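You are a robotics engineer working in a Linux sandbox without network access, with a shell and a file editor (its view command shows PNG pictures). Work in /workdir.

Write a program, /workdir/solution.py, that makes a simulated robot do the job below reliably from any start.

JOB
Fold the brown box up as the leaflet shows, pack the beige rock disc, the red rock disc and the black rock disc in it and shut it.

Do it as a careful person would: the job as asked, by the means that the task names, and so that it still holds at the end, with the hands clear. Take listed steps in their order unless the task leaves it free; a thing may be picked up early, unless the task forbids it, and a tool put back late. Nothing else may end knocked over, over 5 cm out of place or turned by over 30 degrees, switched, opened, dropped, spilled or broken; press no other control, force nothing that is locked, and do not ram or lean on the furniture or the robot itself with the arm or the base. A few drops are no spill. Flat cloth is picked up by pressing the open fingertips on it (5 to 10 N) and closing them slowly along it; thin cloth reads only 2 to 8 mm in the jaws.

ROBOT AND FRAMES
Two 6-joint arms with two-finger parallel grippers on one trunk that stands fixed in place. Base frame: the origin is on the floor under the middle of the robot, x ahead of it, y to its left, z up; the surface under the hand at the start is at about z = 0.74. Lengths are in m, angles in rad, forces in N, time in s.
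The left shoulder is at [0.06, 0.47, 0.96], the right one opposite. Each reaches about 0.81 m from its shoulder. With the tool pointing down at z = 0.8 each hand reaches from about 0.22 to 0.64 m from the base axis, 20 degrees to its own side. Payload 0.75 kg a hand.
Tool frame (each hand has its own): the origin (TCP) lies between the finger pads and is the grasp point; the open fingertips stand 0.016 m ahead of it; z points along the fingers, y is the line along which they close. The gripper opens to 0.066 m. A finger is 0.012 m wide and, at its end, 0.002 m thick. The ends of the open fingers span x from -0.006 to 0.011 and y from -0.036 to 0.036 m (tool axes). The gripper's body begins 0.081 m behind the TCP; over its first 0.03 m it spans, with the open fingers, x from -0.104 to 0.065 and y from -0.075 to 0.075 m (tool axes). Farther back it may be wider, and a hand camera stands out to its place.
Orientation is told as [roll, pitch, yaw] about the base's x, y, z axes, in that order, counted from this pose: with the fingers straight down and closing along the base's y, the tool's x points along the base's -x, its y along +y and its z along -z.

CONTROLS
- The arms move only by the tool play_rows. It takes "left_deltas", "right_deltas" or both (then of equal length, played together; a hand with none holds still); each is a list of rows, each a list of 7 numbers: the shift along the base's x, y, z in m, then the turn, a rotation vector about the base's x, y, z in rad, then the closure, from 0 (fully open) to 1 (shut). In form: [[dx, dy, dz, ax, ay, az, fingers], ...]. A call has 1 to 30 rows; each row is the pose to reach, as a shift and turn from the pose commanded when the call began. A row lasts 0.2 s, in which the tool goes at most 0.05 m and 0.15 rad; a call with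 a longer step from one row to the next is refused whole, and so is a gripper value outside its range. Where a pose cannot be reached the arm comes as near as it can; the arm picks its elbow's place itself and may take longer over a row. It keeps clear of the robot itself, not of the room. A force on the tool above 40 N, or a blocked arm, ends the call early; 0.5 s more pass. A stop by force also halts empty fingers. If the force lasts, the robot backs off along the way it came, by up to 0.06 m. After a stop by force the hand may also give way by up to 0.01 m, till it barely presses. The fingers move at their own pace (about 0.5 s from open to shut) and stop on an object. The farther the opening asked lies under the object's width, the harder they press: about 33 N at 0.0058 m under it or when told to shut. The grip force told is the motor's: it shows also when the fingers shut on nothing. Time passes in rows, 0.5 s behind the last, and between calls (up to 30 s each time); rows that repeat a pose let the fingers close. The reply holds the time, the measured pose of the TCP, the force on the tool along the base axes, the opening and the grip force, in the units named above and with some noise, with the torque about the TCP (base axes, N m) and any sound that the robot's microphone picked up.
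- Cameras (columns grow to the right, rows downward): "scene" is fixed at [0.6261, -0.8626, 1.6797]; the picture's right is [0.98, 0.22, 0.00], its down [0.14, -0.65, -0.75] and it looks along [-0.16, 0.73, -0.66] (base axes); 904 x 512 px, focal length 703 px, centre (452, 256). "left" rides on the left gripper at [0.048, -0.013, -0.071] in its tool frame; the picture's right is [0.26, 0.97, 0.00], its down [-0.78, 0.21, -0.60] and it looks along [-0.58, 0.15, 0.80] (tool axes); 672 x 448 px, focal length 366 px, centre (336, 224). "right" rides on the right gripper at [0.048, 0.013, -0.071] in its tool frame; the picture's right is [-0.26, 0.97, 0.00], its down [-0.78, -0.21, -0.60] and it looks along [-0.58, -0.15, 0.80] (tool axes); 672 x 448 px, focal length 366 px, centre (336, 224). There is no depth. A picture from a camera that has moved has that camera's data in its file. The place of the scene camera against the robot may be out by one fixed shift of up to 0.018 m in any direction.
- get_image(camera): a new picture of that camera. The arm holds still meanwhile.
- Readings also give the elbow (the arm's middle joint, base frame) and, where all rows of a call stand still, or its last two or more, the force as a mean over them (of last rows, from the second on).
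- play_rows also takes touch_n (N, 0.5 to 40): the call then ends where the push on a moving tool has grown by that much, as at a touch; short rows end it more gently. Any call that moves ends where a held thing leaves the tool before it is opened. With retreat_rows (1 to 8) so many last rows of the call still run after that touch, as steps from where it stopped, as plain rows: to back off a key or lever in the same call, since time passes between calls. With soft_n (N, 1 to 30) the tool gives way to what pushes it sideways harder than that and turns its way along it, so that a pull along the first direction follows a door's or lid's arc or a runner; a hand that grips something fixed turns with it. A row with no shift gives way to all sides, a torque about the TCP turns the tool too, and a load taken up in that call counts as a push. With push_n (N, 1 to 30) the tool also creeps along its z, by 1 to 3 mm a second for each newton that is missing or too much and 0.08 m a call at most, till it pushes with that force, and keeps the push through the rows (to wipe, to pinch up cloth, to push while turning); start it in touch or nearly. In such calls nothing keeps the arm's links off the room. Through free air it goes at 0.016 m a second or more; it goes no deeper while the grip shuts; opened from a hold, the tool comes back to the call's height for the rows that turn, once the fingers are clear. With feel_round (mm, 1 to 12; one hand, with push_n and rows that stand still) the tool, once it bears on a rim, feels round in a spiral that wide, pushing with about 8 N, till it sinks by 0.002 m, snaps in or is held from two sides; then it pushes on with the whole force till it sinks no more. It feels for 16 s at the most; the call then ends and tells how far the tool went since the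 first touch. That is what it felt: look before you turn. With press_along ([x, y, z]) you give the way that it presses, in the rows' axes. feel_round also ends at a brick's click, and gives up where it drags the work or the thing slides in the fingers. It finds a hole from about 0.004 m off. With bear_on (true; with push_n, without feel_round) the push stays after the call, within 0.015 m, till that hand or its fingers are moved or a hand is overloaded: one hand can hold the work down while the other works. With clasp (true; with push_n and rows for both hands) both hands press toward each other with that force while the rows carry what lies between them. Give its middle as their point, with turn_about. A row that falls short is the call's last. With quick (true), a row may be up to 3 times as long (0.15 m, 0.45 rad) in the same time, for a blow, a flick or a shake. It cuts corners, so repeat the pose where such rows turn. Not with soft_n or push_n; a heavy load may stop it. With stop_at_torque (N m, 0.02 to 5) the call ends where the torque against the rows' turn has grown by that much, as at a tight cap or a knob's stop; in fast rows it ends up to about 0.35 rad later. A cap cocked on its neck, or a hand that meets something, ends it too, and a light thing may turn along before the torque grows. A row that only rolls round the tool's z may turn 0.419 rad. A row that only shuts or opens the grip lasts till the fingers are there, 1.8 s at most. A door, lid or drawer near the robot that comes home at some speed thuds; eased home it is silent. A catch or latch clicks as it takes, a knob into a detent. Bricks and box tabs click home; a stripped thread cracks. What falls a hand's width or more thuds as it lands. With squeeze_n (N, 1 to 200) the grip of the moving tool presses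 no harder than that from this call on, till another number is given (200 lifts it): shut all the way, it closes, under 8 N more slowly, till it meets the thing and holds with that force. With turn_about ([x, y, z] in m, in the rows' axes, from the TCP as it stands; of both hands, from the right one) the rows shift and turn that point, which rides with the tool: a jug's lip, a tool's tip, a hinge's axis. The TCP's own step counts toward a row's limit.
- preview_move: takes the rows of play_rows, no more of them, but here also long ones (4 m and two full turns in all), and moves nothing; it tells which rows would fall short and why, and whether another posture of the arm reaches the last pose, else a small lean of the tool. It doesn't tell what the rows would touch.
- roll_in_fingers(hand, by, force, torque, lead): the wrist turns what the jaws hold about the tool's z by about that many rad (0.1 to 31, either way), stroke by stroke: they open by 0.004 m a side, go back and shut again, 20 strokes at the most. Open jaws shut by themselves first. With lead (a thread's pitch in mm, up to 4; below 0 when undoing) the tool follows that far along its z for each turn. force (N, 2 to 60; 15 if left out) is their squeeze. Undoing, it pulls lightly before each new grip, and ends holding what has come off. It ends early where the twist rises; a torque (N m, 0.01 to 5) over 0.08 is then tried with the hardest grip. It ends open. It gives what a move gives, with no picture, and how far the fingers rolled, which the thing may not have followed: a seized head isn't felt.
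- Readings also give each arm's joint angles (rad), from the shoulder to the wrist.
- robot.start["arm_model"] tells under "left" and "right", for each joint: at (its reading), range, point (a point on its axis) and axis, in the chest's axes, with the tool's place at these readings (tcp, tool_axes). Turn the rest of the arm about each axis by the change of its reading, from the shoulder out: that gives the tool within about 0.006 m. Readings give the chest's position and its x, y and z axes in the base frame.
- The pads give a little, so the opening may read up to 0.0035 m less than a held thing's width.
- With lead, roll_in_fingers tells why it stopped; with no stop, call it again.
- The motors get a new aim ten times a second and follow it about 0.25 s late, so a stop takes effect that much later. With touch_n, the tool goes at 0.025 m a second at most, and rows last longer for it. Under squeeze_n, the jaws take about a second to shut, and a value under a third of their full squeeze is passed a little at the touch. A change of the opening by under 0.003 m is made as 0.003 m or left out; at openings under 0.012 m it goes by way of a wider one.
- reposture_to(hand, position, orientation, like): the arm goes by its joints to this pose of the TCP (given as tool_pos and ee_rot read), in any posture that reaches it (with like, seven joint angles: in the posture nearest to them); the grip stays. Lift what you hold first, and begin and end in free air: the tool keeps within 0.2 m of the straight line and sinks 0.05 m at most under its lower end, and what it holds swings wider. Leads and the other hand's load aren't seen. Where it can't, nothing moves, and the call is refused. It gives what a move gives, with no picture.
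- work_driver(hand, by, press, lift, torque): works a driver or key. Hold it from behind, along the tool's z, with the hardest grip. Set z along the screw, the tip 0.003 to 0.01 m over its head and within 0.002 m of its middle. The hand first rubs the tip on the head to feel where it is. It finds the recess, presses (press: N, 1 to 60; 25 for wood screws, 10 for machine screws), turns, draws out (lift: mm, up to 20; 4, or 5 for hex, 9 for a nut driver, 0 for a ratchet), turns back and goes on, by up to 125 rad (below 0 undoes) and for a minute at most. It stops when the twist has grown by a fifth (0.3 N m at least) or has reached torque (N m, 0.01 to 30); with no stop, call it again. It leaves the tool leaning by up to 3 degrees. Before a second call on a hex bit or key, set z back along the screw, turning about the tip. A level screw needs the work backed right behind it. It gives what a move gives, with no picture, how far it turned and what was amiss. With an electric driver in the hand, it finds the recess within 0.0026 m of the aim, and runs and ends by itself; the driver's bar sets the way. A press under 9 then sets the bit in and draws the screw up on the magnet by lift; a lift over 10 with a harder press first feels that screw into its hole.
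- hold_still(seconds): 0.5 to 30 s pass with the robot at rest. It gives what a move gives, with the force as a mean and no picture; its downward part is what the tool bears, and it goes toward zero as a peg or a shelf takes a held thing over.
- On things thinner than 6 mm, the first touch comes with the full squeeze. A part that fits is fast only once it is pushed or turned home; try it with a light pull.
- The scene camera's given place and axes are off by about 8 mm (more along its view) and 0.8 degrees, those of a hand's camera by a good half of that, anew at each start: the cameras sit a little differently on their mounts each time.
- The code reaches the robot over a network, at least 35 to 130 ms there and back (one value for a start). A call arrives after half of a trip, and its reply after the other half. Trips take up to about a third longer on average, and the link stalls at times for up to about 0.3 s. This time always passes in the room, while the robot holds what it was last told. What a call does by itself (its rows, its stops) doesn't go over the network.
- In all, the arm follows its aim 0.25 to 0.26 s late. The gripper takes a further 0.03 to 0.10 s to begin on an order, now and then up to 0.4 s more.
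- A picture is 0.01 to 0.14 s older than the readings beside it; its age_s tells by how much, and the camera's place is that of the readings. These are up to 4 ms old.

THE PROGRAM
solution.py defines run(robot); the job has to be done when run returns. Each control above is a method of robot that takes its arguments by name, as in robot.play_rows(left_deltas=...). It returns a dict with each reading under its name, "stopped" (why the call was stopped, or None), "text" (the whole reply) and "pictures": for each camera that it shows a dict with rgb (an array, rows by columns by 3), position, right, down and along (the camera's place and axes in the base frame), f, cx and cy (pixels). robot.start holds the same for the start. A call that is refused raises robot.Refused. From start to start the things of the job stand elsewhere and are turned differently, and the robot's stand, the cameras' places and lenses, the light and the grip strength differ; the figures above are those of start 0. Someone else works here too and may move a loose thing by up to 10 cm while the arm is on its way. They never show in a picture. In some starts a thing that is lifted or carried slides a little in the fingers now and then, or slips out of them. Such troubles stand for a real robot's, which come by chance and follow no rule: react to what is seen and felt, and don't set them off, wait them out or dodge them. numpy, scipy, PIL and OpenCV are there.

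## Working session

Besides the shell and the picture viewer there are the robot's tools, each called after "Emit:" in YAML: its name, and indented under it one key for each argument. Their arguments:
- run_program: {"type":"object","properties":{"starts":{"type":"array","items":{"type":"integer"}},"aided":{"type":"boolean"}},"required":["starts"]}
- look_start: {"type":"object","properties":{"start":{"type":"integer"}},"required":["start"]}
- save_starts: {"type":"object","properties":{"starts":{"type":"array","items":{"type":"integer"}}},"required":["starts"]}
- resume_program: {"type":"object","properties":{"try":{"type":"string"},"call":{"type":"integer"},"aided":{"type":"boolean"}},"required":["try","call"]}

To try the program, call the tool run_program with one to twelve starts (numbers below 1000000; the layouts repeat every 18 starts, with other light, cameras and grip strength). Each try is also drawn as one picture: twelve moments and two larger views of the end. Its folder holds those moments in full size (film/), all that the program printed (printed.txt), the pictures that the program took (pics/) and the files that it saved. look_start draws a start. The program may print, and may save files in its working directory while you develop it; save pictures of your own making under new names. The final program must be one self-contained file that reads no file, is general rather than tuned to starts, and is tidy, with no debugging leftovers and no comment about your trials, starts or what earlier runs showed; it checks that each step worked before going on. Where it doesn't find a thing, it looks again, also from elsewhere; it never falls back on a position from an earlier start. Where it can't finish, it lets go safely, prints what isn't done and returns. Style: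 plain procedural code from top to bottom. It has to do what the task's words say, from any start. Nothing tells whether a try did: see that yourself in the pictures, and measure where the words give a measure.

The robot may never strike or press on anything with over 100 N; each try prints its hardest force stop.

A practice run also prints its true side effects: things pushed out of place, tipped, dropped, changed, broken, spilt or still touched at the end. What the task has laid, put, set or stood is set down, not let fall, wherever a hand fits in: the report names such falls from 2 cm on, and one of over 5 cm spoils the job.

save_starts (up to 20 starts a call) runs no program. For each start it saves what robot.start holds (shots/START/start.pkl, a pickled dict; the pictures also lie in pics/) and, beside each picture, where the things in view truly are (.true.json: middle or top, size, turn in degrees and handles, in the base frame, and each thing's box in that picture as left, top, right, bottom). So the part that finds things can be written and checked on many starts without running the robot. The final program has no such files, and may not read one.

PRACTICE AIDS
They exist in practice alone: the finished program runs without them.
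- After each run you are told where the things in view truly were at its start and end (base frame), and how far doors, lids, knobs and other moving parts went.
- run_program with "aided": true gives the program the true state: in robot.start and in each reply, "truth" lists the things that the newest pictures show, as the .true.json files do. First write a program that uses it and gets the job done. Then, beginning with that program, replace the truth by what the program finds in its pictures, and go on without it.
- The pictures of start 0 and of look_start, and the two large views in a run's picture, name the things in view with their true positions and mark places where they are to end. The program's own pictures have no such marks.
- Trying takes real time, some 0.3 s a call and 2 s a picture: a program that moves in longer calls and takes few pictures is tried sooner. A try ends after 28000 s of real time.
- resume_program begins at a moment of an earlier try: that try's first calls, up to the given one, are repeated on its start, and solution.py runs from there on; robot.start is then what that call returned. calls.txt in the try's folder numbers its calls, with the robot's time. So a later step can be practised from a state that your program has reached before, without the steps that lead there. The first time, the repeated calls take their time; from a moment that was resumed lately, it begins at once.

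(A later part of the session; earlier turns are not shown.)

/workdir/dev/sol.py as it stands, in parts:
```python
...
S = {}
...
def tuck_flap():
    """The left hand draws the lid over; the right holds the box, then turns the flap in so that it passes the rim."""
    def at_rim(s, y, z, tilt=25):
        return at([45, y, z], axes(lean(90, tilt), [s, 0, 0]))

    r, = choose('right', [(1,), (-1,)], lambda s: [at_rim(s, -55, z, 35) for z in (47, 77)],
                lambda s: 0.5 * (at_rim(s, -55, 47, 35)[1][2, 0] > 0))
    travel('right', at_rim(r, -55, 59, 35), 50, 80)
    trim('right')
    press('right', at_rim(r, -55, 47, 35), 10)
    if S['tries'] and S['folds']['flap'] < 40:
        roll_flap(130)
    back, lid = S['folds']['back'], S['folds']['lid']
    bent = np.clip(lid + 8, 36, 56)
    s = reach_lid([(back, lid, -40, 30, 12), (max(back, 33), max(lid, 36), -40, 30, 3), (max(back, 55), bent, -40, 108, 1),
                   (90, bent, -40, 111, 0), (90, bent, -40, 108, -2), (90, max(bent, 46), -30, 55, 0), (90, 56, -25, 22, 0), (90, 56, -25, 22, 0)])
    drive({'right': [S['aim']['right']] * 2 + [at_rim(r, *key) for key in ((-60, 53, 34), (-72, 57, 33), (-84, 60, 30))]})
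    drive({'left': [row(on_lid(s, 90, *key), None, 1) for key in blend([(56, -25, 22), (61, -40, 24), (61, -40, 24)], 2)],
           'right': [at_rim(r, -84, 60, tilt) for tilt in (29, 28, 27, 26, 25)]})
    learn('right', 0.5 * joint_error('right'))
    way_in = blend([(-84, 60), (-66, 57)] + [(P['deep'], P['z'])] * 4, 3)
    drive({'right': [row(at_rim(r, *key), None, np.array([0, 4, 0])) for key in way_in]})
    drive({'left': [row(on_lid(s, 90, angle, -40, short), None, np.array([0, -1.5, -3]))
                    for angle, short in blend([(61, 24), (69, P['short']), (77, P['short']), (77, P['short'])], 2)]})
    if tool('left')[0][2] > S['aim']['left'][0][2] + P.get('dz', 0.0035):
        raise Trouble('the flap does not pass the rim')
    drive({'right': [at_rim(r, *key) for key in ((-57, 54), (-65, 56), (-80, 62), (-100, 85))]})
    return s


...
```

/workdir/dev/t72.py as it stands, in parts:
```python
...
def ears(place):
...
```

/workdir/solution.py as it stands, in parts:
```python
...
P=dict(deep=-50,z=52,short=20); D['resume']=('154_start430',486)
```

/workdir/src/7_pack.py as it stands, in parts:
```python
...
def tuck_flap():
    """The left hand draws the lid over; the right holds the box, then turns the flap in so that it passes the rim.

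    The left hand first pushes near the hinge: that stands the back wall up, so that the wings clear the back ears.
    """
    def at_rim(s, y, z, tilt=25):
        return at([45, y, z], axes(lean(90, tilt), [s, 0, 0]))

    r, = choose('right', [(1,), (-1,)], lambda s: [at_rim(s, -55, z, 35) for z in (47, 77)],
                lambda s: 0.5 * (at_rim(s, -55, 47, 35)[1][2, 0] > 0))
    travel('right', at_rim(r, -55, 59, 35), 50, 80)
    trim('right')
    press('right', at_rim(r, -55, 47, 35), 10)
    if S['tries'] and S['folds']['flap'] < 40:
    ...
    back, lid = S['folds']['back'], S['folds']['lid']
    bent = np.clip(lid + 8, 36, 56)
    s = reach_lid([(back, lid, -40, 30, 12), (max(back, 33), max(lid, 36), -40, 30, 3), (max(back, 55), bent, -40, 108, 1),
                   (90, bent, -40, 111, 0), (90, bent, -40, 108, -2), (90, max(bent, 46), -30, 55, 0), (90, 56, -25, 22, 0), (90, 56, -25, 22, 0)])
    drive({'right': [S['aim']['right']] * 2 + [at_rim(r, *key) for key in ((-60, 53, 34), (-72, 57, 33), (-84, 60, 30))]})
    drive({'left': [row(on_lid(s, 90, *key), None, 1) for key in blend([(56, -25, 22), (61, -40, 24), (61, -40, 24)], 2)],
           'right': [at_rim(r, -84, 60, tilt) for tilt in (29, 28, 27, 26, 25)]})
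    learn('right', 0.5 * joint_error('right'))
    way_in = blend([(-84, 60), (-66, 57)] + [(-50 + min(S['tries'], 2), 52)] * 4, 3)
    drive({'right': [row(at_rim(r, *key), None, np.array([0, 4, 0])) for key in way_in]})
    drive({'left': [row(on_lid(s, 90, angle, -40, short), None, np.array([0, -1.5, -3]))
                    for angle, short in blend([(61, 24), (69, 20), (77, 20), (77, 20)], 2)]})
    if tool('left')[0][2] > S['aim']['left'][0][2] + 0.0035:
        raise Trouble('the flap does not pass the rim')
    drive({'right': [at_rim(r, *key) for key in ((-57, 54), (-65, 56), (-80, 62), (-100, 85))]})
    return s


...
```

```bash
cd /workdir; cat src/6_fold.py
```

```text
# ---------------------------------------------------------------- holding and shifting the box

def astride(point, outward, tilt, finger, s, psi):
    """Pose with a fingertip on a point and the jaws closing in the upright plane along outward.

    The hand leans inward by tilt and sideways by psi; s tells which finger is the outer one.
    """
    outward = np.array(outward, float)
    across = outward * cos(tilt) + UP * sin(tilt)
    return at(point, turn(across, np.radians(psi)) @ axes(outward * sin(tilt) - UP * cos(tilt), s * across), s * finger)


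def at_side(side, out, y, z, tilt, finger, s, psi):
    """The same across a side wall's hinge, so far outside it."""
    return astride([-SIDE[side] * (96.5 + out), y, z], [-SIDE[side], 0, 0], tilt, finger, s, psi)


def either_way(leans):
    return [(s, psi) for s in (1, -1) for psi in leans]


def swung(pose, y, angle):
    """A pose turned about the line along X that lies on the table at y."""
    Q, point = turn(box_axes()[:, 0], np.radians(angle)), from_box([0, y, 0])
    return point + Q @ (pose[0] - point), Q @ pose[1]


def riding(pose, place):
    """The poses of a hand that takes the box along to another place."""
    n = int(np.linalg.norm((place - S['place']) * [1, 1, 0.15]) / 0.008) + 2
    stops = [S['place'] + (place - S['place']) * k for k in np.linspace(0, 1, n)]
    return [(from_box(to_box(pose[0]), stop), box_axes(stop) @ box_axes().T @ pose[1]) for stop in stops]


def hold(hand, point, leans, width, force):
    """Holds the card down on the table with both fingertips, leaning by the first (azimuth, tilt) that leaves room."""
    def pose(s, k, up=0):
        return at([*point, CARD + up], axes(lean(*leans[k]), s * heading(leans[k][0] + 90)))

    way = choose(hand, either_way(range(len(leans))), lambda s, k: [pose(s, k), pose(s, k, 50)], lambda s, k: 0.2 * k)
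    travel(hand, pose(*way, 12), width, 75)
    trim(hand)
    press(hand, pose(*way), force)


def carry(place):
    """Takes a standing side wall with the left hand and slides the box to a place; the hand keeps hold."""
    def pose(side, s, psi, r=21):
        angle = S['folds'][side]
        return at_side(side, r * cos(angle), 0, HALF + 1 + r * sin(angle), angle - 90, 0, s, psi)

    high = max(box_height() + 35, 90)
    way = choose('left', [(side, *way) for side in HANDS if S['folds'][side] > 50 for way in either_way(range(-30, 31, 10))],
                 lambda *way: [raised(pose(*way, 60), high - 40), pose(*way, 60)] + riding(pose(*way), place)[::2],
                 lambda side, s, psi: 0.02 * abs(psi) + (side == 'right') + 0.2 * max(15 - clearance([pose(side, s, psi)]), 0))
    travel('left', pose(*way, 60), 30, high)
    move('left', pose(*way))
    if not 0.8 < grip('left', 30) < 9:
        raise Trouble('the side wall is not in the jaws')
    path = riding(pose(*way), place)
    drive({'left': path + path[-1:]})
    S['place'] = place


def drag(place):
    """Slides the flat blank to a place, with the left hand's fingertips pressed on its base. That cannot turn it."""
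    def pose(azimuth, tilt, s, up=0):
        return at([0, 30, CARD + up], axes(lean(azimuth, tilt), s * heading(azimuth + 90)))

    way = choose('left', [(azimuth, tilt, s) for azimuth in range(0, 360, 45) for tilt in (0, 20) for s in (1, -1)],
                 lambda *way: [pose(*way, 50)] + riding(pose(*way), place)[::3], lambda azimuth, tilt, s: 0.02 * tilt)
    travel('left', pose(*way, 12), OPEN)
    trim('left')
    press('left', pose(*way), 14)
    path, push = riding(pose(*way), place), 14 * (0.4 * unit(to_box(from_box([0, 0, 0], place))) - UP)
    drive({'left': [row(stop, None, push) for stop in path + path[-1:]] + [row(path[-1], None, 10)] * 2})
    S['place'] = place


def holding(hand):
    return tip(hand)[2] < 20


def settle(work):
    """Brings the box to where the arms can do a piece of work."""
    for _ in range(3):
        place = work_place(work)
        if np.allclose(place, S['place']):
            return
        park('right')
        if has_handle():
            carry(place)
            lift('left', 70, 30)
        else:
            drag(place)
            lift('left', 70)
        look()


def pin_corner():
    """Sees to it that the right hand holds the flat blank where the left can raise its left side."""
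    if not holding('right') or spare('first side', S['place'])[0] < 0:
        settle('first side')
    if not holding('right'):
        hold('right', (100, -75), [(140, 30), (120, 30), (100, 35), (140, 20), (120, 20), (105, 45)], 44, 14)


def pin_blank():
    """Sees to it that the right hand holds the blank where the left can work on it."""
    if not holding('right') or spare('ears', S['place'])[0] < 0:
        settle('ears')
    if not holding('right'):
        park('left')
        hold('right', (15, -125), [(115, 48)], 50, 12)


# ---------------------------------------------------------------- side walls and ears

SIDE_HEIGHT = 43.3
# At the left, near the shoulder, the joints' friction adds much to the reading that the force stop goes by.
BITE_PUSH = {'left': (18, 18, 16), 'right': (19, 24, 24)}


def side_edge(angle):
    """The outer corner of a side wall's edge: how far outside its hinge, and how high over the base."""
    return np.array([SIDE_HEIGHT * cos(angle) + HALF * sin(angle), SIDE_HEIGHT * sin(angle) - HALF * cos(angle) - HALF])


def biting(side, tilt, width, s, psi, up=0):
    """Pose with the inner fingertip on the base, so placed that the open jaws span the side wall's edge."""
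    inside = min(61 - side_edge(S['folds'][side])[0], 47)
    return at_side(side, -inside - 1, 0, CARD + 3 * abs(sin(psi)) + up, tilt, -width / 2 - 1 - (tilt > 0), s, psi)


def bite_stroke(start, inside):
    """Wall angle, lean and opening along a bite. The edge clings to the outer pad; a steep wall is then pushed over."""
    stroke, height = [], max(side_edge(start)[1], 0)
    for angle in np.arange(start, 140, 0.5):
        edge = side_edge(angle) + [inside, 0]
        tilt = np.degrees(np.arctan2(edge[1], edge[0]) - np.arcsin(min(1, height / np.linalg.norm(edge))))
        if start > 36:
            tilt = np.clip(tilt, 37 * (angle - start) / (105 - start), 37)
        if tilt > 37:
            break
        width = edge @ [cos(tilt), sin(tilt)] if angle < 90 + tilt else (
            (inside * sin(angle) + HALF * cos(angle) + HALF) / sin(angle - tilt))
        stroke.append((angle, tilt, width))
    keys = stroke[:1]
    for key in stroke[1:-1]:
        if key[1] - keys[-1][1] > min(2.6, 0.8 + 0.4 * len(keys)) or keys[-1][2] - key[2] > 1.5:
            keys.append(key)
    return keys + stroke[-1:]


def bite_side(side, harder):
    """With one fingertip standing on the base, the other pad takes the wall's edge and rocks it further up.

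    At a flat wall both fingertips rub as the jaws close, so they close harder then, and the arm pushes inward as well.
    harder (N) is added to the squeeze.
    """
    start = S['folds'][side]
    flat, steep, reach = start < 6, start > 36, side_edge(start)[0]
    pushes = np.array(BITE_PUSH[side]) - 1.5 * min(S['tries'], 3) * (side == 'left')
    first, load, span = -3 if flat else 1, pushes[0] - 3 * flat, min(61, 47 + reach)

    def rocked(tilt, width, jaws, force, inward=0):
        return row(biting(side, tilt, min(width, OPEN), s, psi), min(jaws, OPEN), np.array([SIDE[side] * inward, 0, -force]),
                   -s * width / 2)

    s, psi = choose('left', either_way(range(-25, 26, 5)), lambda *way: [biting(side, t, 60, *way) for t in (-3, 12, 24, 37)],
                    lambda s, psi: 0.03 * abs(psi))
    travel('left', biting(side, first, OPEN, s, psi, 10 + side_edge(start)[1]), OPEN, 70)
    trim('left')
    press('left', biting(side, first, OPEN, s, psi), load, -s * OPEN / 2)
    jaws = span - (15 if flat else 8)
    drive({'left': [rocked(first, span, jaws, load)] * 6}, 13 + harder if flat else 5 + harder / 2)
    stroke = bite_stroke(start, span - reach + np.clip(opening('left') - span + (1.5 if flat else 0.7), -5, 4))
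    keys = [(tilt, width, min(jaws, width - 4) if flat else width - (1.5 if steep else 6),
             np.interp(tilt, [0, 20, 37], pushes), flat * np.interp(tilt, [8, 20], [4 + harder / 2, 0]))
            for _, tilt, width in stroke]
    onset = np.linspace((first, span, jaws, load, 0), keys[0], 4)[1:]
    drive({'left': [rocked(*key) for key in [*onset, *keys, keys[-1], keys[-1]]]}, 11 if steep else None)
    rest, slack = 0.58 * (stroke[-1][0] - 12), np.clip(opening('left') - stroke[-1][2], -6, 3) + 2
    back = [(tilt, width + slack) for angle, tilt, width in stroke[::-1] if angle > rest - 4][::2]
    drive({'left': [rocked(*keys[-1][:3], 7)] * 2 + [rocked(tilt, width, width, 7) for tilt, width in back]
           + [rocked(back[-1][0], width, width, 4) for width in back[-1][1] + np.array([4, 8, 12])]})
    lift('left', 60)
    look({side: rest})


def stand_side(side, pin):
    misses = 0
    for _ in range(10):
        start = S['folds'][side]
        if start > 58:
            return
        pin()
        bite_side(side, (0, 6, 3, 8)[misses % 4])
        misses = misses + 1 if S['folds'][side] < start + 3 else 0
    raise Trouble(f'the {side} side does not come up')


def crease_side(side, force):
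    """The outer finger takes the standing wall over to the inside and presses it down there for a while."""
    def pose(angle, s, psi, out=0, up=0):
        r = np.interp(angle, [75, 136], [28, 34])
        return at_side(side, r * cos(angle) + HALF * sin(angle) + out, 0,
                       HALF + r * sin(angle) - HALF * cos(angle) + 3 * abs(sin(psi)) + up, 0, OPEN / 2, s, psi)

    start = min(S['folds'][side], 88)
    s, psi = choose('left', either_way(range(-25, 26, 5)),
                    lambda *way: [pose(start, *way, 14, 30), pose(start, *way, 14), pose(151, *way)],
                    lambda s, psi: 0.03 * abs(psi))
    travel('left', pose(start, s, psi, 14, 10), OPEN)
    trim('left')
    drive({'left': [pose(start, s, psi, out) for out in (13, 7)] + [pose(a, s, psi) for a, in blend([[start], [136]], 5.5)]
           + [row(pose(136 + 15 * k, s, psi), None, force * k, s * OPEN / 2) for k in (0.25, 0.5, 0.75, 1, 1)]})
    wait(10)
    drive({'left': [pose(a, s, psi) for a in np.linspace(151, 100, 7)] + [pose(100, s, psi, 12, up) for up in (5, 25, 50)]})
    look({side: 90, side + ' front ear': -20, side + ' back ear': -20})


def roll_ear(side, end):
    """Takes an ear by its faces and rolls it in as far as the finger between it and the wall allows."""
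    name, sx, sy = f'{side} {end} ear', -SIDE[side], 1 if end == 'back' else -1
    start, wall = S['folds'][name], S['folds'][side]

    def pose(angle, s, slant, up=0):
        R, t = folded({side: np.interp(angle, [0, 40], [wall, 87]), name: angle})[name]
        Q = folded({side: 88, name: angle})[name][0]
        return at(R @ [sx * 120.5, sy * 89.3, 0] + t + UP * up, axes(Q @ [-sx * cos(slant), sy * sin(slant), 0], s * Q[:, 2]))

    way = choose('left', either_way((-10, 0, 10, 20)),
                 lambda *way: [pose(start, *way, 40)] + [pose(a, *way) for a in np.linspace(start, 158, 7)],
                 lambda s, slant: 0.017 * abs(slant))
    travel('left', pose(start, *way, 35), 36)
    trim('left')
    move('left', pose(start, *way))
    if 0.8 < grip('left', 16) < 9:
        drive({'left': [pose(a, *way) for a, in blend([[start], [158], [158]], 8)]})
        wait(2)
        drive({'left': [pose(a, *way) for a, in blend([[158], [84]], 8)]})
        start = 82
    lift('left', 60, 24)
    look({name: start})


def tuck_ear(side, end, goal):
    """With one finger outside the wall, the other draws the rolled ear on, nearly flat against the wall."""
    name, sy = f'{side} {end} ear', 1 if end == 'back' else -1

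    def jaws(y, inner, outer, s, psi, z=19):
        return row(at_side(side, inner, sy * (58.3 + y), z, 0, (inner - outer) / 2, s, psi), outer - inner)

    keys = [(16 + 48 * cos(S['folds'][name] - 6) / sin(S['folds'][name] - 6), -35, 15), (2, -35, 14), (-10, -35, 11),
            (-20, -31, 5), (-30, -23, 2), (-35, 42 * sin(goal) / cos(goal) - HALF, HALF)]
    back = [(-35, -18, 2), (-35, -26, 3), (-35, -34, 4), (-36, -42, 5), (-38, -49, 6), (-40, -55, 8)]
    way = choose('left', either_way(range(-15, 16, 5)),
                 lambda *way: [jaws(*keys[k], *way, z) for k in (0, 1, -1) for z in (19, 60)], lambda s, psi: 0.03 * abs(psi))
    travel('left', jaws(*keys[0], *way, 55)[:2], 50, 70)
    trim('left')
    drive({'left': [jaws(*keys[0], *way, z) for z in (42, 30)] + [jaws(*key, *way) for key in blend(keys + keys[-1:] * 5, 7)]
           + [jaws(*key, *way) for key in back] + [jaws(*back[-1], *way, z) for z in (19, 30, 45, 60, 80)]})
    look({name: 88})


def fold_sides():
    look({side: S['folds'][side] for side in HANDS})
    stand_side('left', pin_corner)
    park('right')
    stand_side('right', pin_blank)
    for side in HANDS:
        for force in (15, 19, 23):
            if S['folds'][side] < 87:
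                stand_side(side, pin_blank)
                pin_blank()
                crease_side(side, force)
        if S['folds'][side] < 84:
            raise Trouble(f'the {side} side does not stay up')


def fold_ears():
    for end in ('back', 'front'):
        for side in HANDS:
            name, goal = f'{side} {end} ear', 168 if end == 'back' else 164
            for _ in range(5):
                if S['folds'][name] < 84:
                    pin_blank()
                if S['folds'][name] < 60:
                    roll_ear(side, end)
                elif S['folds'][name] < 84:
                    tuck_ear(side, end, goal)
                    goal = min(goal + 3, 172)
            if S['folds'][name] < 80:
                raise Trouble(f'the {name} does not stay in')
    lift('right')


# ---------------------------------------------------------------- the front wall

def front_jaws(y, z, tilt, width, force=0, x=22):
    """Row for the right hand across the front wall, told by its lower, outer fingertip."""
    return row(astride([x, y, z], [0, 1, 0], tilt, -width / 2, 1, 27), width, force)


def front_stroke(keys, squeeze=None):
    drive({'right': [front_jaws(*key) for key in blend([(*key, 0)[:5] for key in keys + keys[-1:]], [4, 4, 2.5, 6, 6])]}, squeeze)


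def raise_front():
    """The left hand tips the box up for one finger of the right to get under its front, which that then lifts."""
    carry(work_place('front'))
    look(free=False)
    grasp = S['aim']['left']
    tipping = [shifted(swung(grasp, 252, -5 * k), UP * 0.004 * k) for k in (0, 0.25, 0.5, 0.75, 1)]
    drive({'left': tipping + tipping[-1:]})
    travel('right', front_jaws(-180, 16, 50, 60)[:2], 60)
    trim('right')
    front_stroke([(-180, 16, 50, 60), (-165, 12, 50, 60), (-145, 9, 50, 60)], 20)
    drive({'left': tipping[::-1] + tipping[:1]})
    lift('left', 70, 30)
    look()
    hold_floor()
    front_stroke([(-146, 7, 50, 60), (-143, 14, 50, 56), (-135, 28, 50, 45), (-125, 41, 48, 35), (-113, 53, 45, 26),
                  (-99, 63, 42, 26), (-84, 70, 40, 26), (-70, 73, 38, 26), (-90, 66, 42, 26), (-112, 52, 45, 26),
                  (-135, 36, 45, 26), (-150, 25, 45, 26), (-172, 38, 45, 26), (-190, 30, 45, 26)])
    look({'front': 30, 'top': 0, 'inner': 0}, False)
    if S['folds']['front'] < 20:
        raise Trouble('the front did not come up')


def hold_floor():
    hold('left', (-10, 24), [(-80, 25)], 34, 14 - min(S['tries'], 3))


def front_way():
    """The keys that take the inner wall down: if it is still flat, if it has sprung open again, or if it stands."""
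    rolled = S['folds']['top'] + S['folds']['inner']
    if rolled < 45:
        return [(-190, 30, 45, 26), (-170, 20, 45, 0), (-140, 18, 47, 0), (-127, 30, 47, 0), (-130, 33.5, 46, 20),
                (-143, 21, 45, 55), (-133, 23, 45, 62), (-117, 26, 45, 64), (-100, 26, 45, 64), (-86, 23, 45, 64),
                (-75, 20, 43, 62), (-66.5, 12, 44, 59), (-62.8, 11, 38, 53), (-62.8, 11, 25, 45), (-62.8, 11, 14.5, 36)]
    if rolled < 150:
        return [(-130, 26, 45, 64), (-84, 26, 45, 64), (-66, 26, 45, 56), (-63, 21, 40, 46), (-63, 16, 25, 38),
                (-62.8, 11, 14.5, 34)]
    return [(-80, 62, 2, 56), (-80, 14, 2, 56)]


def roll_front():
    """One finger rolls the inner wall over the raised front, while the other stands the front up."""
    front_stroke(front_way() + [(-62.8, 11, 6.5, 26)], 12)
    if S['folds']['top'] + S['folds']['inner'] < 45:
        wait(5)
        front_stroke([(-62.8, 11, 6.5, 26), (-67, 12, 2, 38, 3)], 200)
        front_stroke([(-67, 12, 2, 38, 3), (-67, 4, 0, 38, 10), (-62.5, 4, 0, 29, 6), (-62.5, 4, 0, 14, 4)])
    else:
        front_stroke([(-62.8, 11, 6.5, 26), (-62.8, 9, 2, 18)])
        front_stroke([(-62.8, 9, 2, 18), (-62.5, 7, 0, 11), (-62.5, 7, 0, 11), (-62.5, 4, 0, 14, 4)], 200)


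def click_front():
    """Squeezes the inner wall's foot against the front, and draws it down until its tabs click into their slots.

    The hand pulls outward and a little upward as it squeezes, so that the tabs slide over the base.
    """
    front_stroke([(-62.5, 4, 0, 14, 4), (-58, 4, 0, 0, 2)] + [(-60.5, 5, 0, 0, -3)] * 2, 200)
    for force in (14, 16, 18, 20, 15):
        front_stroke([(-64.5, 5, 0, 17)] * 2 + [(-64.5, 14, 0, 17, -3), (-60, 12, 0, 0, -3)] + [(-60.5, 12, 0, 0, -3)] * 3, 200)
        if S['clicks'] < 2 and 6 < opening('right') < 13:
            front_stroke([(-60, 12, 0, 0)] * 2 + [(-60, 6, 0, 0, force)] * 2, force)
        if S['clicks'] >= 2:
            break
    front_stroke([(-64, 9, 0, 14), (-80, 9, 0, 60), (-80, 9, 0, 60), (-80, 60, 0, 60)], 200)
    if S['clicks'] < 2:
        raise Trouble('the tabs did not click')


def fold_front():
    if S['clicks'] < 2:
        if S['folds']['front'] < 20:
            raise_front()
        else:
            settle('front')
            hold_floor()
            travel('right', front_jaws(*front_way()[0])[:2], 56)
            trim('right')
        roll_front()
        click_front()
        park('left')
    S['folds'].update(dict.fromkeys(['left', 'right', 'left front ear', 'right front ear', 'front', 'top', 'inner'], 90))
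    S['loose'] = []
    look(free=False)
    travel('right', front_jaws(-57, 58, 0, 0)[:2], 0, 60)
    trim('right')
    press('right', front_jaws(-57, 46, 0, 0)[:2], 15)
    lift('right', 20)


# ---------------------------------------------------------------- back wall, lid wings and flap

def on_wing(side, s, slant, back, lid, wing, up=0):
    name, sx = side + ' wing', -SIDE[side]
    z = np.array([-sx * sin(slant), -cos(slant), 0])
    return on_panel(name, {'back': back, 'lid': lid, name: wing}, np.array([sx * 109, 183, 0]) - z * up, z, [0, 0, s])


def roll_wing(side, s, slant, back, lid, start, goal):
    """Rolls a wing that is in the left hand's jaws, and lets it go."""
    rest = 0.55 * (goal - 11)
    drive({'left': [on_wing(side, s, slant, back, lid, a) for a, in blend([[start], [goal], [goal]], 7)]})
    wait(3)
    drive({'left': [on_wing(side, s, slant, back, lid, a) for a, in blend([[goal], [rest], [rest]], 8)]})
    drive({'left': [row(on_wing(side, s, slant, back, lid, rest, up), 24) for up in (0, 0, 0, 10, 25, 45, 70, 90)]})
    look({side + ' wing': rest, 'back': back - 2, 'lid': lid - 8})


def take_front():
    travel('right', front_jaws(-72, 58, 0, 28)[:2], 28, 60)
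    trim('right')
    move('right', front_jaws(-72, 12, 0, 28)[:2])
    if not 6 < grip('right', 25) < 12:
        raise Trouble('the front wall is not in the jaws')


def raise_lid():
    """Tips the box forward to get at the left wing, and by it folds the back wall and the lid; then rolls the wing."""
    bends = [(45, 0), (91, 0), (40, 65), (45, 30)]
    s, = choose('left', [(1,), (-1,)], lambda s: [swung(on_wing('left', s, 25, 0, 0, 0, up), -62.8, 45) for up in (45, 0)]
                + [on_wing('left', s, 25, *key) for key in blend([(*b, 0) for b in bends] + [(45, 30, 135), (45, 30, 65)], 10)])
    grasp, flat = tool('right'), on_wing('left', s, 25, 0, 0, 0)
    drive({'right': [swung(grasp, -62.8, a) for a, in blend([[0], [45], [45]], 4)]})
    travel('left', swung(on_wing('left', s, 25, 0, 0, 0, 45), -62.8, 45), 46, 250)
    trim('left')
    move('left', swung(flat, -62.8, 45))
    caught = 0.8 < grip('left', 25) < 9
    tilts = [a for a, in blend([[45], [0], [0]], 3)]
    lowering = {'right': [swung(grasp, -62.8, a) for a in tilts] + [row(grasp, None, force) for force in (5, 10)]}
    if not caught:
        drive({'left': [row(swung(on_wing('left', s, 25, 0, 0, 0, up), -62.8, 45), 46) for up in (0, 0, 0, 20, 45)]})
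        drive(lowering)
        raise Trouble('the left wing is not in the jaws')
    drive({**lowering, 'left': [swung(on_wing('left', s, 25, 45 - a, 0, 0), -62.8, a) for a in tilts]})
    for a, b, seconds in zip(bends, bends[1:], (4, 3, 0.5)):
        drive({'left': [on_wing('left', s, 25, *key, 0) for key in blend([a, b, b], 5)]})
        wait(seconds)
    roll_wing('left', s, 25, *bends[-1], 0, 135)


def take_wing(side):
    slant, goal = (25, 135) if side == 'left' else (10, 120)
    folds = S['folds']['back'], S['folds']['lid']
    start = S['folds'][side + ' wing']
    s, = choose('left', [(1,), (-1,)], lambda s: [on_wing(side, s, slant, *folds, *key)
                                                  for key in blend([(start, 50), (start, 0), (goal, 0), (65, 0), (65, 90)], 15)])
    travel('left', on_wing(side, s, slant, *folds, start, 45), 40, 185)
    trim('left')
    move('left', on_wing(side, s, slant, *folds, start))
    if not 0.8 < grip('left', 25) < 9:
        raise Trouble(f'the {side} wing is not in the jaws')
    roll_wing(side, s, slant, *folds, start, goal)


def tuck_wing(side, goal):
    """With one finger behind the lid, the other draws the rolled wing on, nearly flat against the lid."""
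    name, sx = side + ' wing', -SIDE[side]

    def jaws(x, inner, outer, s, psi, up=0):
        return row(on_panel('lid', S['folds'], [sx * (92.6 + x), 182 + up, (inner + outer) / 2],
                            [sx * sin(psi), -cos(psi), 0], [0, 0, s]), inner - outer)

    keys = [(20 + 34 * cos(S['folds'][name] - 5), 22, -14), (4, 25, -11), (-6, 25, -6), (-15, 22, -3), (-23, 15, -HALF),
            (-26, HALF - 31 * sin(goal) / cos(goal), -HALF)]
    back = [(-25, 12, -2), (-26, 20, -3), (-28, 30, -5), (-30, 42, -10)]
    way = choose('left', either_way(range(-10, 11, 5)),
                 lambda *way: [jaws(*key, *way, up) for key in (keys[0], keys[-1], back[-1]) for up in (0, 85)],
                 lambda s, psi: 0.03 * abs(psi))
    travel('left', jaws(*keys[0], *way, 40)[:2], 36, 185)
    trim('left')
    drive({'left': [jaws(*keys[0], *way, up) for up in (25, 10)] + [jaws(*key, *way) for key in blend(keys + keys[-1:] * 8, 5)]
           + [jaws(*key, *way) for key in back] + [jaws(*back[-1], *way, up) for up in (0, 15, 35, 60, 85)]})
    look({name: 90})


def fold_wing(side):
    name, goal = side + ' wing', 168
    for _ in range(5):
        if S['folds'][name] < 45:
            take_wing(side)
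        elif S['folds'][name] < 84:
            tuck_wing(side, goal)
            goal = 171
    if S['folds'][name] < 82:
        raise Trouble(f'the {name} does not stay in')


def roll_flap(goal):
    """Rolls the flap only so far that it will still spring against the front wall, which keeps the lid shut."""
    start = S['folds']['back'], S['folds']['lid'], S['folds']['flap']

    def pose(s, back, lid, flap, r=18):
        return on_panel('flap', {'back': back, 'lid': lid, 'flap': flap}, [-10, 218 + r, 0], [sin(15), -cos(15), 0], [0, 0, s])

    end = 24, 20, 0.55 * (goal - 14)
    keys = blend([start, (8, 3, 60), (8, 3, goal), (8, 3, goal), end, end], 5.5)
    s, = choose('left', [(1,), (-1,)], lambda s: [pose(s, *start, 63)] + [pose(s, *key) for key in keys] + [pose(s, *end, 68)])
    travel('left', pose(s, *start, 63), 40, 200)
    trim('left')
    move('left', pose(s, *start))
    if not 0.8 < grip('left', 25) < 9:
        raise Trouble('the flap is not in the jaws')
    drive({'left': [pose(s, *key) for key in keys] + [row(pose(s, *end, r), 26) for r in (18, 18, 18, 28, 43, 68)]})
    look({'back': 18, 'lid': 22, 'flap': end[2]})


def fold_back():
    if S['folds']['left wing'] < 84:
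        settle('front')
        take_front()
        if S['folds']['back'] + S['folds']['lid'] < 25:
            raise_lid()
        else:
            drive({'right': [row(S['aim']['right'], None, force) for force in (5, 10)]})
        fold_wing('left')
        lift('right', 70, 30)
        look()


def fold_lid():
    settle('lid')
    park('left')
    hold('right', (30, 4), [(112, 31)], 64, 20)
    fold_wing('right')
    for goal in (130, 135, 140):
        if S['folds']['flap'] < 52:
            roll_flap(goal)
    if S['folds']['flap'] < 52:
        raise Trouble('the flap does not stay bent')
    lift('right')
    park('left')
```

```bash
cd /workdir; cat src/5_move.py
```

```text
# ---------------------------------------------------------------- moving

def call(name, **arguments):
    reply = getattr(S['robot'], name)(**arguments)
    if name != 'get_image':
        S['reading'] = reply
        S['clicks'] += ''.join(re.findall('heard:.*', reply['text'])).count('click')
    return reply


def row(pose, width=None, push=None, finger=0.):
    """A pose with the jaws' opening (mm) and a push (N; downward, or a vector in the box frame) of a fingertip."""
    return pose[0], pose[1], width, -UP * push if np.isscalar(push) else push, finger


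def command_for(hand, pose, push=None, finger=0.):
    """What to command so that the soft, sticking joints really take a pose and push there."""
    q, limit = inverse(hand, pose)
    if limit < 0 or abs(q - inverse(hand, S['aim'][hand])[0]).max() > 1.2:
        raise Trouble(f'a pose is out of the {hand} arm\'s reach')
    bent = q.copy()
    if push is not None:
        p, R, points, directions = forward(hand, q)
        bent += np.cross(directions, p + R @ (TIP + [0, finger * 1e-3, 0]) - points) @ box_axes() @ push / STIFFNESS
    S['sense'][hand] = np.clip(S['sense'][hand] + (bent - S['bent'][hand]) / 0.003, -1, 1)
    S['bent'][hand], S['aim'][hand] = bent, pose
    return forward(hand, bent - S['calibration'][hand][:6] - sag(hand, q) + S['bias'][hand] + FRICTION * S['sense'][hand])[:2]


def take_stock(hand):
    """Plans on from where the hand is."""
    S['aim'][hand], S['bent'][hand] = tool(hand), joints(hand) + S['calibration'][hand][:6]


def lose_commands():
    """Any stop sets the commanded poses of both hands to where they are."""
    for hand in HANDS:
        S['command'][hand] = forward(hand, joints(hand) - sag(hand, joints(hand)))[:2]
        S['adrift'].add(hand)


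def closure(hand):
    return float(np.clip(1 - S['width'][hand] / OPEN, 0, 1))


def anchor(hand):
    """After a stop the commanded pose is known only roughly; this sets it anew. The hand has to be in free air."""
    p, R = S['command'][hand]
    call('reposture_to', hand=hand, position=p.tolist(), orientation=Rotation.from_matrix(R @ DOWN).as_euler('xyz').tolist(),
         like=np.insert(inverse(hand, (p, R))[0], 2, 0).tolist())
    S['adrift'].discard(hand)


def drive(paths, squeeze=None):
    """Plays a list of poses or rows for each hand, together."""
    plan, options = [{} for _ in range(max(map(len, paths.values())))], {'squeeze_n': squeeze} if squeeze else {}
    for hand, path in paths.items():
        for k, goals in enumerate(plan):
            p, R, width, push, finger = (*path[min(k, len(path) - 1)], None, None, 0.)[:5]
            S['width'][hand] = S['width'][hand] if width is None else width
            goals[hand] = command_for(hand, (p, R), push, finger), closure(hand)
    while plan:
        rows, reached, last = {hand: [] for hand in plan[0]}, [], dict(S['command'])
        for k, goals in enumerate(plan):
            n = max(len(between(last[hand], goals[hand][0], 0.048, 0.145)) for hand in rows)
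            reached += [k] * (n - 1) + [k + 1]
            for hand, (goal, fingers) in goals.items():
                rows[hand] += [(pose, fingers) for pose in between(last[hand], goal, 1, 10, n)]
                last[hand] = goal
        reply = call('play_rows', **options, **{hand + '_deltas': [
            [*(p - S['command'][hand][0]).tolist(), *to_rotvec(R @ S['command'][hand][1].T).tolist(), fingers]
            for (p, R), fingers in rows[hand][:30]] for hand in rows})
        options, played = {}, min(len(reached), 30)
        if reply['stopped']:
            kept = {hand: (S['command'][hand], closure(hand)) for hand in HANDS}
            lose_commands()
            if 'left the tool' not in reply['stopped']:
                raise Trouble(reply['stopped'])
            played = int(re.search(r'row (\d+)', reply['stopped']).group(1))
            plan = [{**kept, **goals} for goals in plan[reached[played - 1]:] or plan[-1:] * 2]
        elif 'out of reach' in reply['text']:
            lose_commands()
            raise Trouble('an arm fell short')
        else:
            S['command'].update({hand: rows[hand][played - 1][0] for hand in rows})
            plan = plan[reached[played - 1]:]


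def move(hand, pose, step=12, width=None):
    """Goes straight to a pose, so many mm in a row."""
    drive({hand: [row(p, width) for p in between(S['aim'][hand], pose, step * 1e-3) + [pose]]})


def raised(pose, high):
    return np.r_[pose[0][:2], max(pose[0][2], TABLE + high * 1e-3)], pose[1]


def route(hand, pose, high):
    """The way to a pose: up to a height (mm), across as the joints go, and down."""
    a, b = raised(S['aim'][hand], high), raised(pose, high)
    qa, qb = inverse(hand, a)[0], inverse(hand, b)[0]
    n = int(max(np.linalg.norm(b[0] - a[0]) / 0.04, abs(qb - qa).max() / 0.14)) + 1
    across = [raised(forward(hand, qa + (qb - qa) * k / n)[:2], (a[0][2] + (b[0][2] - a[0][2]) * k / n - TABLE) * 1e3)
              for k in range(1, n)]
    return between(S['aim'][hand], a, 0.03) + across + [b] + between(b, pose, 0.025) + [pose]


def reachable_route(hand, pose, high):
    """The way to a pose, lowered where the arm would not reach so high."""
    return max((route(hand, pose, max(high - less, min(high, 100))) for less in range(0, 101, 20)),
               key=lambda path: min(0.03, *(inverse(hand, p)[1] for p in path)))


def joint_error(hand):
    return np.clip(inverse(hand, S['aim'][hand])[0] - S['calibration'][hand][:6] - joints(hand), -0.02, 0.02)


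def learn(hand, error):
    S['bias'][hand] = np.clip(S['bias'][hand] + error, -0.018, 0.018)


def travel(hand, pose, width=None, high=90):
    """Takes the empty hand to a pose in free air, and learns from how well it got there."""
    if hand in S['adrift']:
        move(hand, raised(S['aim'][hand], high), 25)
        anchor(hand)
    learn(hand, -0.3 * S['bias'][hand])
    drive({hand: [row(p, width if k > 2 else None) for k, p in enumerate(reachable_route(hand, pose, high))]}, 200)
    learn(hand, 0.5 * joint_error(hand))


def trim(hand):
    """Takes out what is left of the error of a hand that touches nothing."""
    for _ in range(3):
        if np.linalg.norm(tool(hand)[0] - S['aim'][hand][0]) < 0.0012:
            break
        error, sense = joint_error(hand), S['sense'][hand]
        S['sense'][hand] = np.where(abs(error) > 0.002, np.sign(error), sense)
        learn(hand, 0.7 * np.where(S['sense'][hand] * sense > 0, error, 0.5 * error))
        drive({hand: [S['aim'][hand]] * 2})


def choose(hand, options, poses, cost=lambda *option: 0):
    """The option whose poses leave the arm the most room."""
    rated = []
    for option in options:
        path = poses(*option)
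        q = np.array([inverse(hand, pose)[0] for pose in path])
        least = min(min(room(hand, pose) for pose in path), 1) - 2 * (abs(np.diff(q, axis=0)) > 2).any()
        if least >= 0:
            rated.append((3 * least - cost(*option) - 0.05 * abs(q[:, 5]).max(), option))
    if not rated:
        raise Trouble(f'the {hand} arm has no room to work here')
    return max(rated)[1]


def press(hand, pose, force, finger=0.):
    drive({hand: between(S['aim'][hand], pose, 0.004) + [row(pose, None, force * k, finger) for k in (0.3, 0.6, 1, 1)]})


def grip(hand, force):
    """Shuts the jaws where they are; returns what they read."""
    drive({hand: [row(S['aim'][hand], 0)] * 4}, force)
    return opening(hand)


def lift(hand, by=80, width=None):
    """Stops pushing, opens the jaws if a width is given, and goes up."""
    pose = S['aim'][hand]
    release = [pose] * 2 + [row(pose, width)] * (0 if width is None else 3)
    drive({hand: release + between(pose, shifted(pose, UP * by * 1e-3), 0.016)})


def park(hand):
    """Takes an empty hand away from the box."""
    if S['aim'][hand][0][2] < TABLE + 0.05:
        lift(hand)
    if np.linalg.norm(S['aim'][hand][0] - PARK[hand][0]) > 0.03 or hand in S['adrift']:
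        travel(hand, PARK[hand], OPEN, box_height() + 45)


def wait(seconds):
    call('hold_still', seconds=seconds)
```

```bash
cd /workdir; python3 - <<'E'
import re
p='src/7_pack.py'
s=open(p).read()
s=s.replace("[(P['deep'], P['z'])] * 4","[(-50 + min(S['tries'], 2), 52)] * 4")
s=s.replace("(69, P['short']), (77, P['short']), (77, P['short'])","(69, 20), (77, 20), (77, 20)")
s=s.replace("P.get('dz', 0.0035)","0.0035")
s=s.replace('''    """The left hand draws the lid over; the right holds the box, then turns the flap in so that it passes the rim."""
''','''    """The left hand draws the lid over; the right holds the box, then turns the flap in so that it passes the rim.

    The left hand first pushes near the hinge: that stands the back wall up, so that the wings clear the back ears.
    """
''')
open(p,'w').write(s)
E
grep -n "P\[\|P\.get" src/*.py; ls dev; ls | head -50; ls tries 2>/dev/null | tail -30
```

```text
src/1_arm.py:63:    masses = ((1, 0.79, 0.3 * P[1] + 0.7 * P[2]), (2, 0.32, 0.45 * P[2] + 0.55 * P[3]), (3, 0.41, (P[3] + P[4]) / 2),
src/1_arm.py:64:              (4, 0.115, P[4] + 0.047 * R[:, 2]), (5, 0.6, P[4] + 0.11 * R[:, 2] - 0.01 * R[:, 0]))
src/1_arm.py:67:        torque[:j + 1] += (np.cross(centre - P[:j + 1], -9.81 * mass * UP) * A[:j + 1]).sum(1)
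src/1_arm.py:85:    return pose[0] + np.c_[points[:, :2], TIP[2] - points[:, 2]] @ pose[1].T
src/1_arm.py:90:    forearm = P[4] + (P[2] - P[4]) * np.array([[0.25], [0.5], [0.75], [1]])
src/1_arm.py:104:    off_deck = np.maximum(np.maximum(0.780 - P[:, 2], P[:, 2] - 0.837), 0)
src/1_arm.py:105:    return limit / 0.06, (q[4] - 0.12) / 0.15, (2.7 - abs(q[3])) / 0.3, (P[:, 0] + 5 * off_deck - DECK).min() / 0.02
__pycache__
a.log
b.log
beige.py
boxm.py
build.py
discpics.pkl
dry.py
dry2.py
dry3.py
dry4.py
fields.pkl
final_v1.py
final_v2.py
kin.py
lay.pkl
lib.py
lk.py
maps.pkl
ops.py
peek.py
planes.pkl
pnp.pkl
quiet.py
rect.py
regions.pkl
regions2.pkl
sheet.py
sol.py
sol_frozen.py
sol_old.py
st.py
t1.py
t100.py
t101.py
t102.py
t103.py
t104.py
t2.py
t20.py
t21.py
t3.py
t30.py
t31.py
t32.py
t4.py
t40.py
t41.py
t420.py
t421.py
t422.py
t423.py
t5.py
t50.py
t51.py
t52.py
t53.py
t6.py
t60.py
t61.py
t7.py
t70.py
t71.py
t72.py
t73.py
t74.py
t75.log
t75.py
t76.py
t77.py
t78.py
t79.py
t8.py
t80.py
t81.py
t82.py
t83.py
t84.py
t85.py
t86.py
t87.py
t9.py
t90.py
t91.py
t92.py
t93.py
t94.py
t95.py
t96.py
t97.py
t98.py
t99.py
tail.py
x1.py
x10.py
x1a.py
x2.py
x2a.py
x3.py
x3a.py
x4a.py
x5.py
x6.py
x7.py
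x8.py
x9.py
x9b.py
__pycache__
dev
last.sh
pics
runs
shots
solution.py
src
start0
v
v.png
v2.png
```

```bash
cd /workdir; cat dev/build.py; cat dev/quiet.py; cat dev/x5.py; cat dev/x8.py; cat dev/x9.py
```

```text
import glob,sys
src=''.join(open(f).read() for f in sorted(glob.glob('/workdir/src/[0-9]_*.py')))
open('/workdir/dev/sol.py','w').write(src)
if len(sys.argv)>1:
    tail='' if sys.argv[1]=='final' else '\n\n'+open('/workdir/dev/tail.py').read()+'\n'+'\n'.join(sys.argv[2:])+'\n'
    open('/workdir/solution.py','w').write(src.rstrip('\n')+'\n'+tail)
import builtins
_log=open('log.txt','w')
def print(*a,**k):
    k.pop('file',None); k.pop('flush',None)
    builtins.print(*a,**k,file=_log,flush=True); t=' '.join(map(str,a))
    if t.startswith(('Trouble','TROUBLE','END','Not done','The box')): builtins.print(D['n'],t[:150])
D['resume']=('131_start316',63)
_c2=call
def call(name,**a):
    if name=='play_rows' and D['n']>=68 and len(a.get('left_deltas',[]))==20:
        rows=np.array(a['left_deltas']); print(np.round(rows*[1e3,1e3,1e3,57,57,57,66],1)[:8]); last=np.zeros(6)
        for k in range(7):
            d=np.r_[rows[k,:3]-last[:3],to_rotvec(from_rotvec(rows[k,3:6])@from_rotvec(last[3:6]).T),rows[k,6]]; last=rows[k]
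            r=_c2(name,left_deltas=[d.tolist()]); note('left','k=%d ff %.1f'%(k,r['left_finger_force'])); print('         q',joints('left').round(3).tolist(), r['left_torque'])
            if r['stopped']: break
        raise Trouble('x')
    r=_c2(name,**a)
    if name=='play_rows': note('left','n=%d ff %.1f'%(len(a.get('left_deltas',[])),r['left_finger_force']))
    return r
_cf=command_for
def command_for(hand,pose,push=None,finger=0.):
    out=_cf(hand,pose,push,finger)
    if D['n'] in (67,68) and D.setdefault('k',0)<14:
        D['k']+=1; print('     cmd',D['n'],(inverse(hand,out)[0]*1e3).round(0),S['sense'][hand],push)
    return out
def job():
    bite_side('left',0)
D['job']=job
_drive=drive
def drive(paths,squeeze=None):
    try:
        _drive(paths,squeeze)
    finally:
        st=[f.name for f in traceback.extract_stack()]; who=st[-2]
        if who in ('tuck_flap','shut','reach_lid') or ('tuck_flap' in st and who=='press'):
            D['truth']={}; picture('scene'); pl,f=true_state(); F=D.setdefault('F',{}); F.update(f); keep=S['place']
            if pl is None:
                b=D['truth'].get('brown box'); pl=keep if b is None else np.r_[b['centre'][:2],keep[2]]
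            slid=np.r_[to_box(from_box([0,0,0],pl))[:2],np.degrees(pl[2]-keep[2])]; S['place']=pl
            R,t=folded(F)['flap']
            print('  ',D['n'],who,[F.get(k) for k in ('back','lid','flap')],'slid',slid,'edge',(R@[0,252.5,-HALF]+t)[1:],*[x for h in paths for x in (h[0],tip(h),(np.array(S['reading'][h+'_ft_force'])@box_axes()).round())])
            S['place']=keep
        if 'bite_side' in st and who in ('press','bite_side') and S['folds']['left']<6: note('left','bite')
_drive=drive
def state(who,paths,only=False):
    D['truth']={}; picture('scene'); pl,f=true_state(); F=D.setdefault('F',{}); F.update(f); keep=S['place']
    if pl is None:
        b=D['truth'].get('brown box'); pl=D['pl'] if b is None else np.r_[b['centre'][:2],D['pl'][2]]
    D['pl']=pl; pl=pl+D.setdefault('off',(keep-pl)*[1,1,0])
    slid=np.r_[to_box(from_box([0,0,0],pl))[:2],np.degrees(pl[2]-keep[2])]; S['place']=pl
    R,t=folded(F)['flap']; e=(R@[0,252.5,-HALF]+t)[1:]
    if not only or 36<e[1]<56:
        print('  ',D['n'],who,[F.get(k) for k in ('back','lid','flap')],'slid',slid,'edge',e,*[x for h in HANDS for x in (h[0],tip(h)[1:],(np.array(S['reading'][h+'_ft_force'])@box_axes()).round()[1:])],'dz %.1f'%((tool('left')[0][2]-S['aim']['left'][0][2])*1e3))
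    S['place']=keep
def drive(paths,squeeze=None):
    st=[f.name for f in traceback.extract_stack()]; who=st[-2]
    last=paths.get('left',[()])[-1]
    if who=='tuck_flap' and len(last)>3 and last[3] is not None and last[3][1]<0 and P.get('split',1):
        for r in paths['left']:
            _drive({'left':[r]}); state('  lower',paths,True)
    else:
        _drive(paths,squeeze)
    if (who=='tuck_flap' and len(paths)==1 and len(list(paths.values())[0])>6) or ('tuck_flap' in st and who=='press'): state(who,paths)
D['first']=7
```

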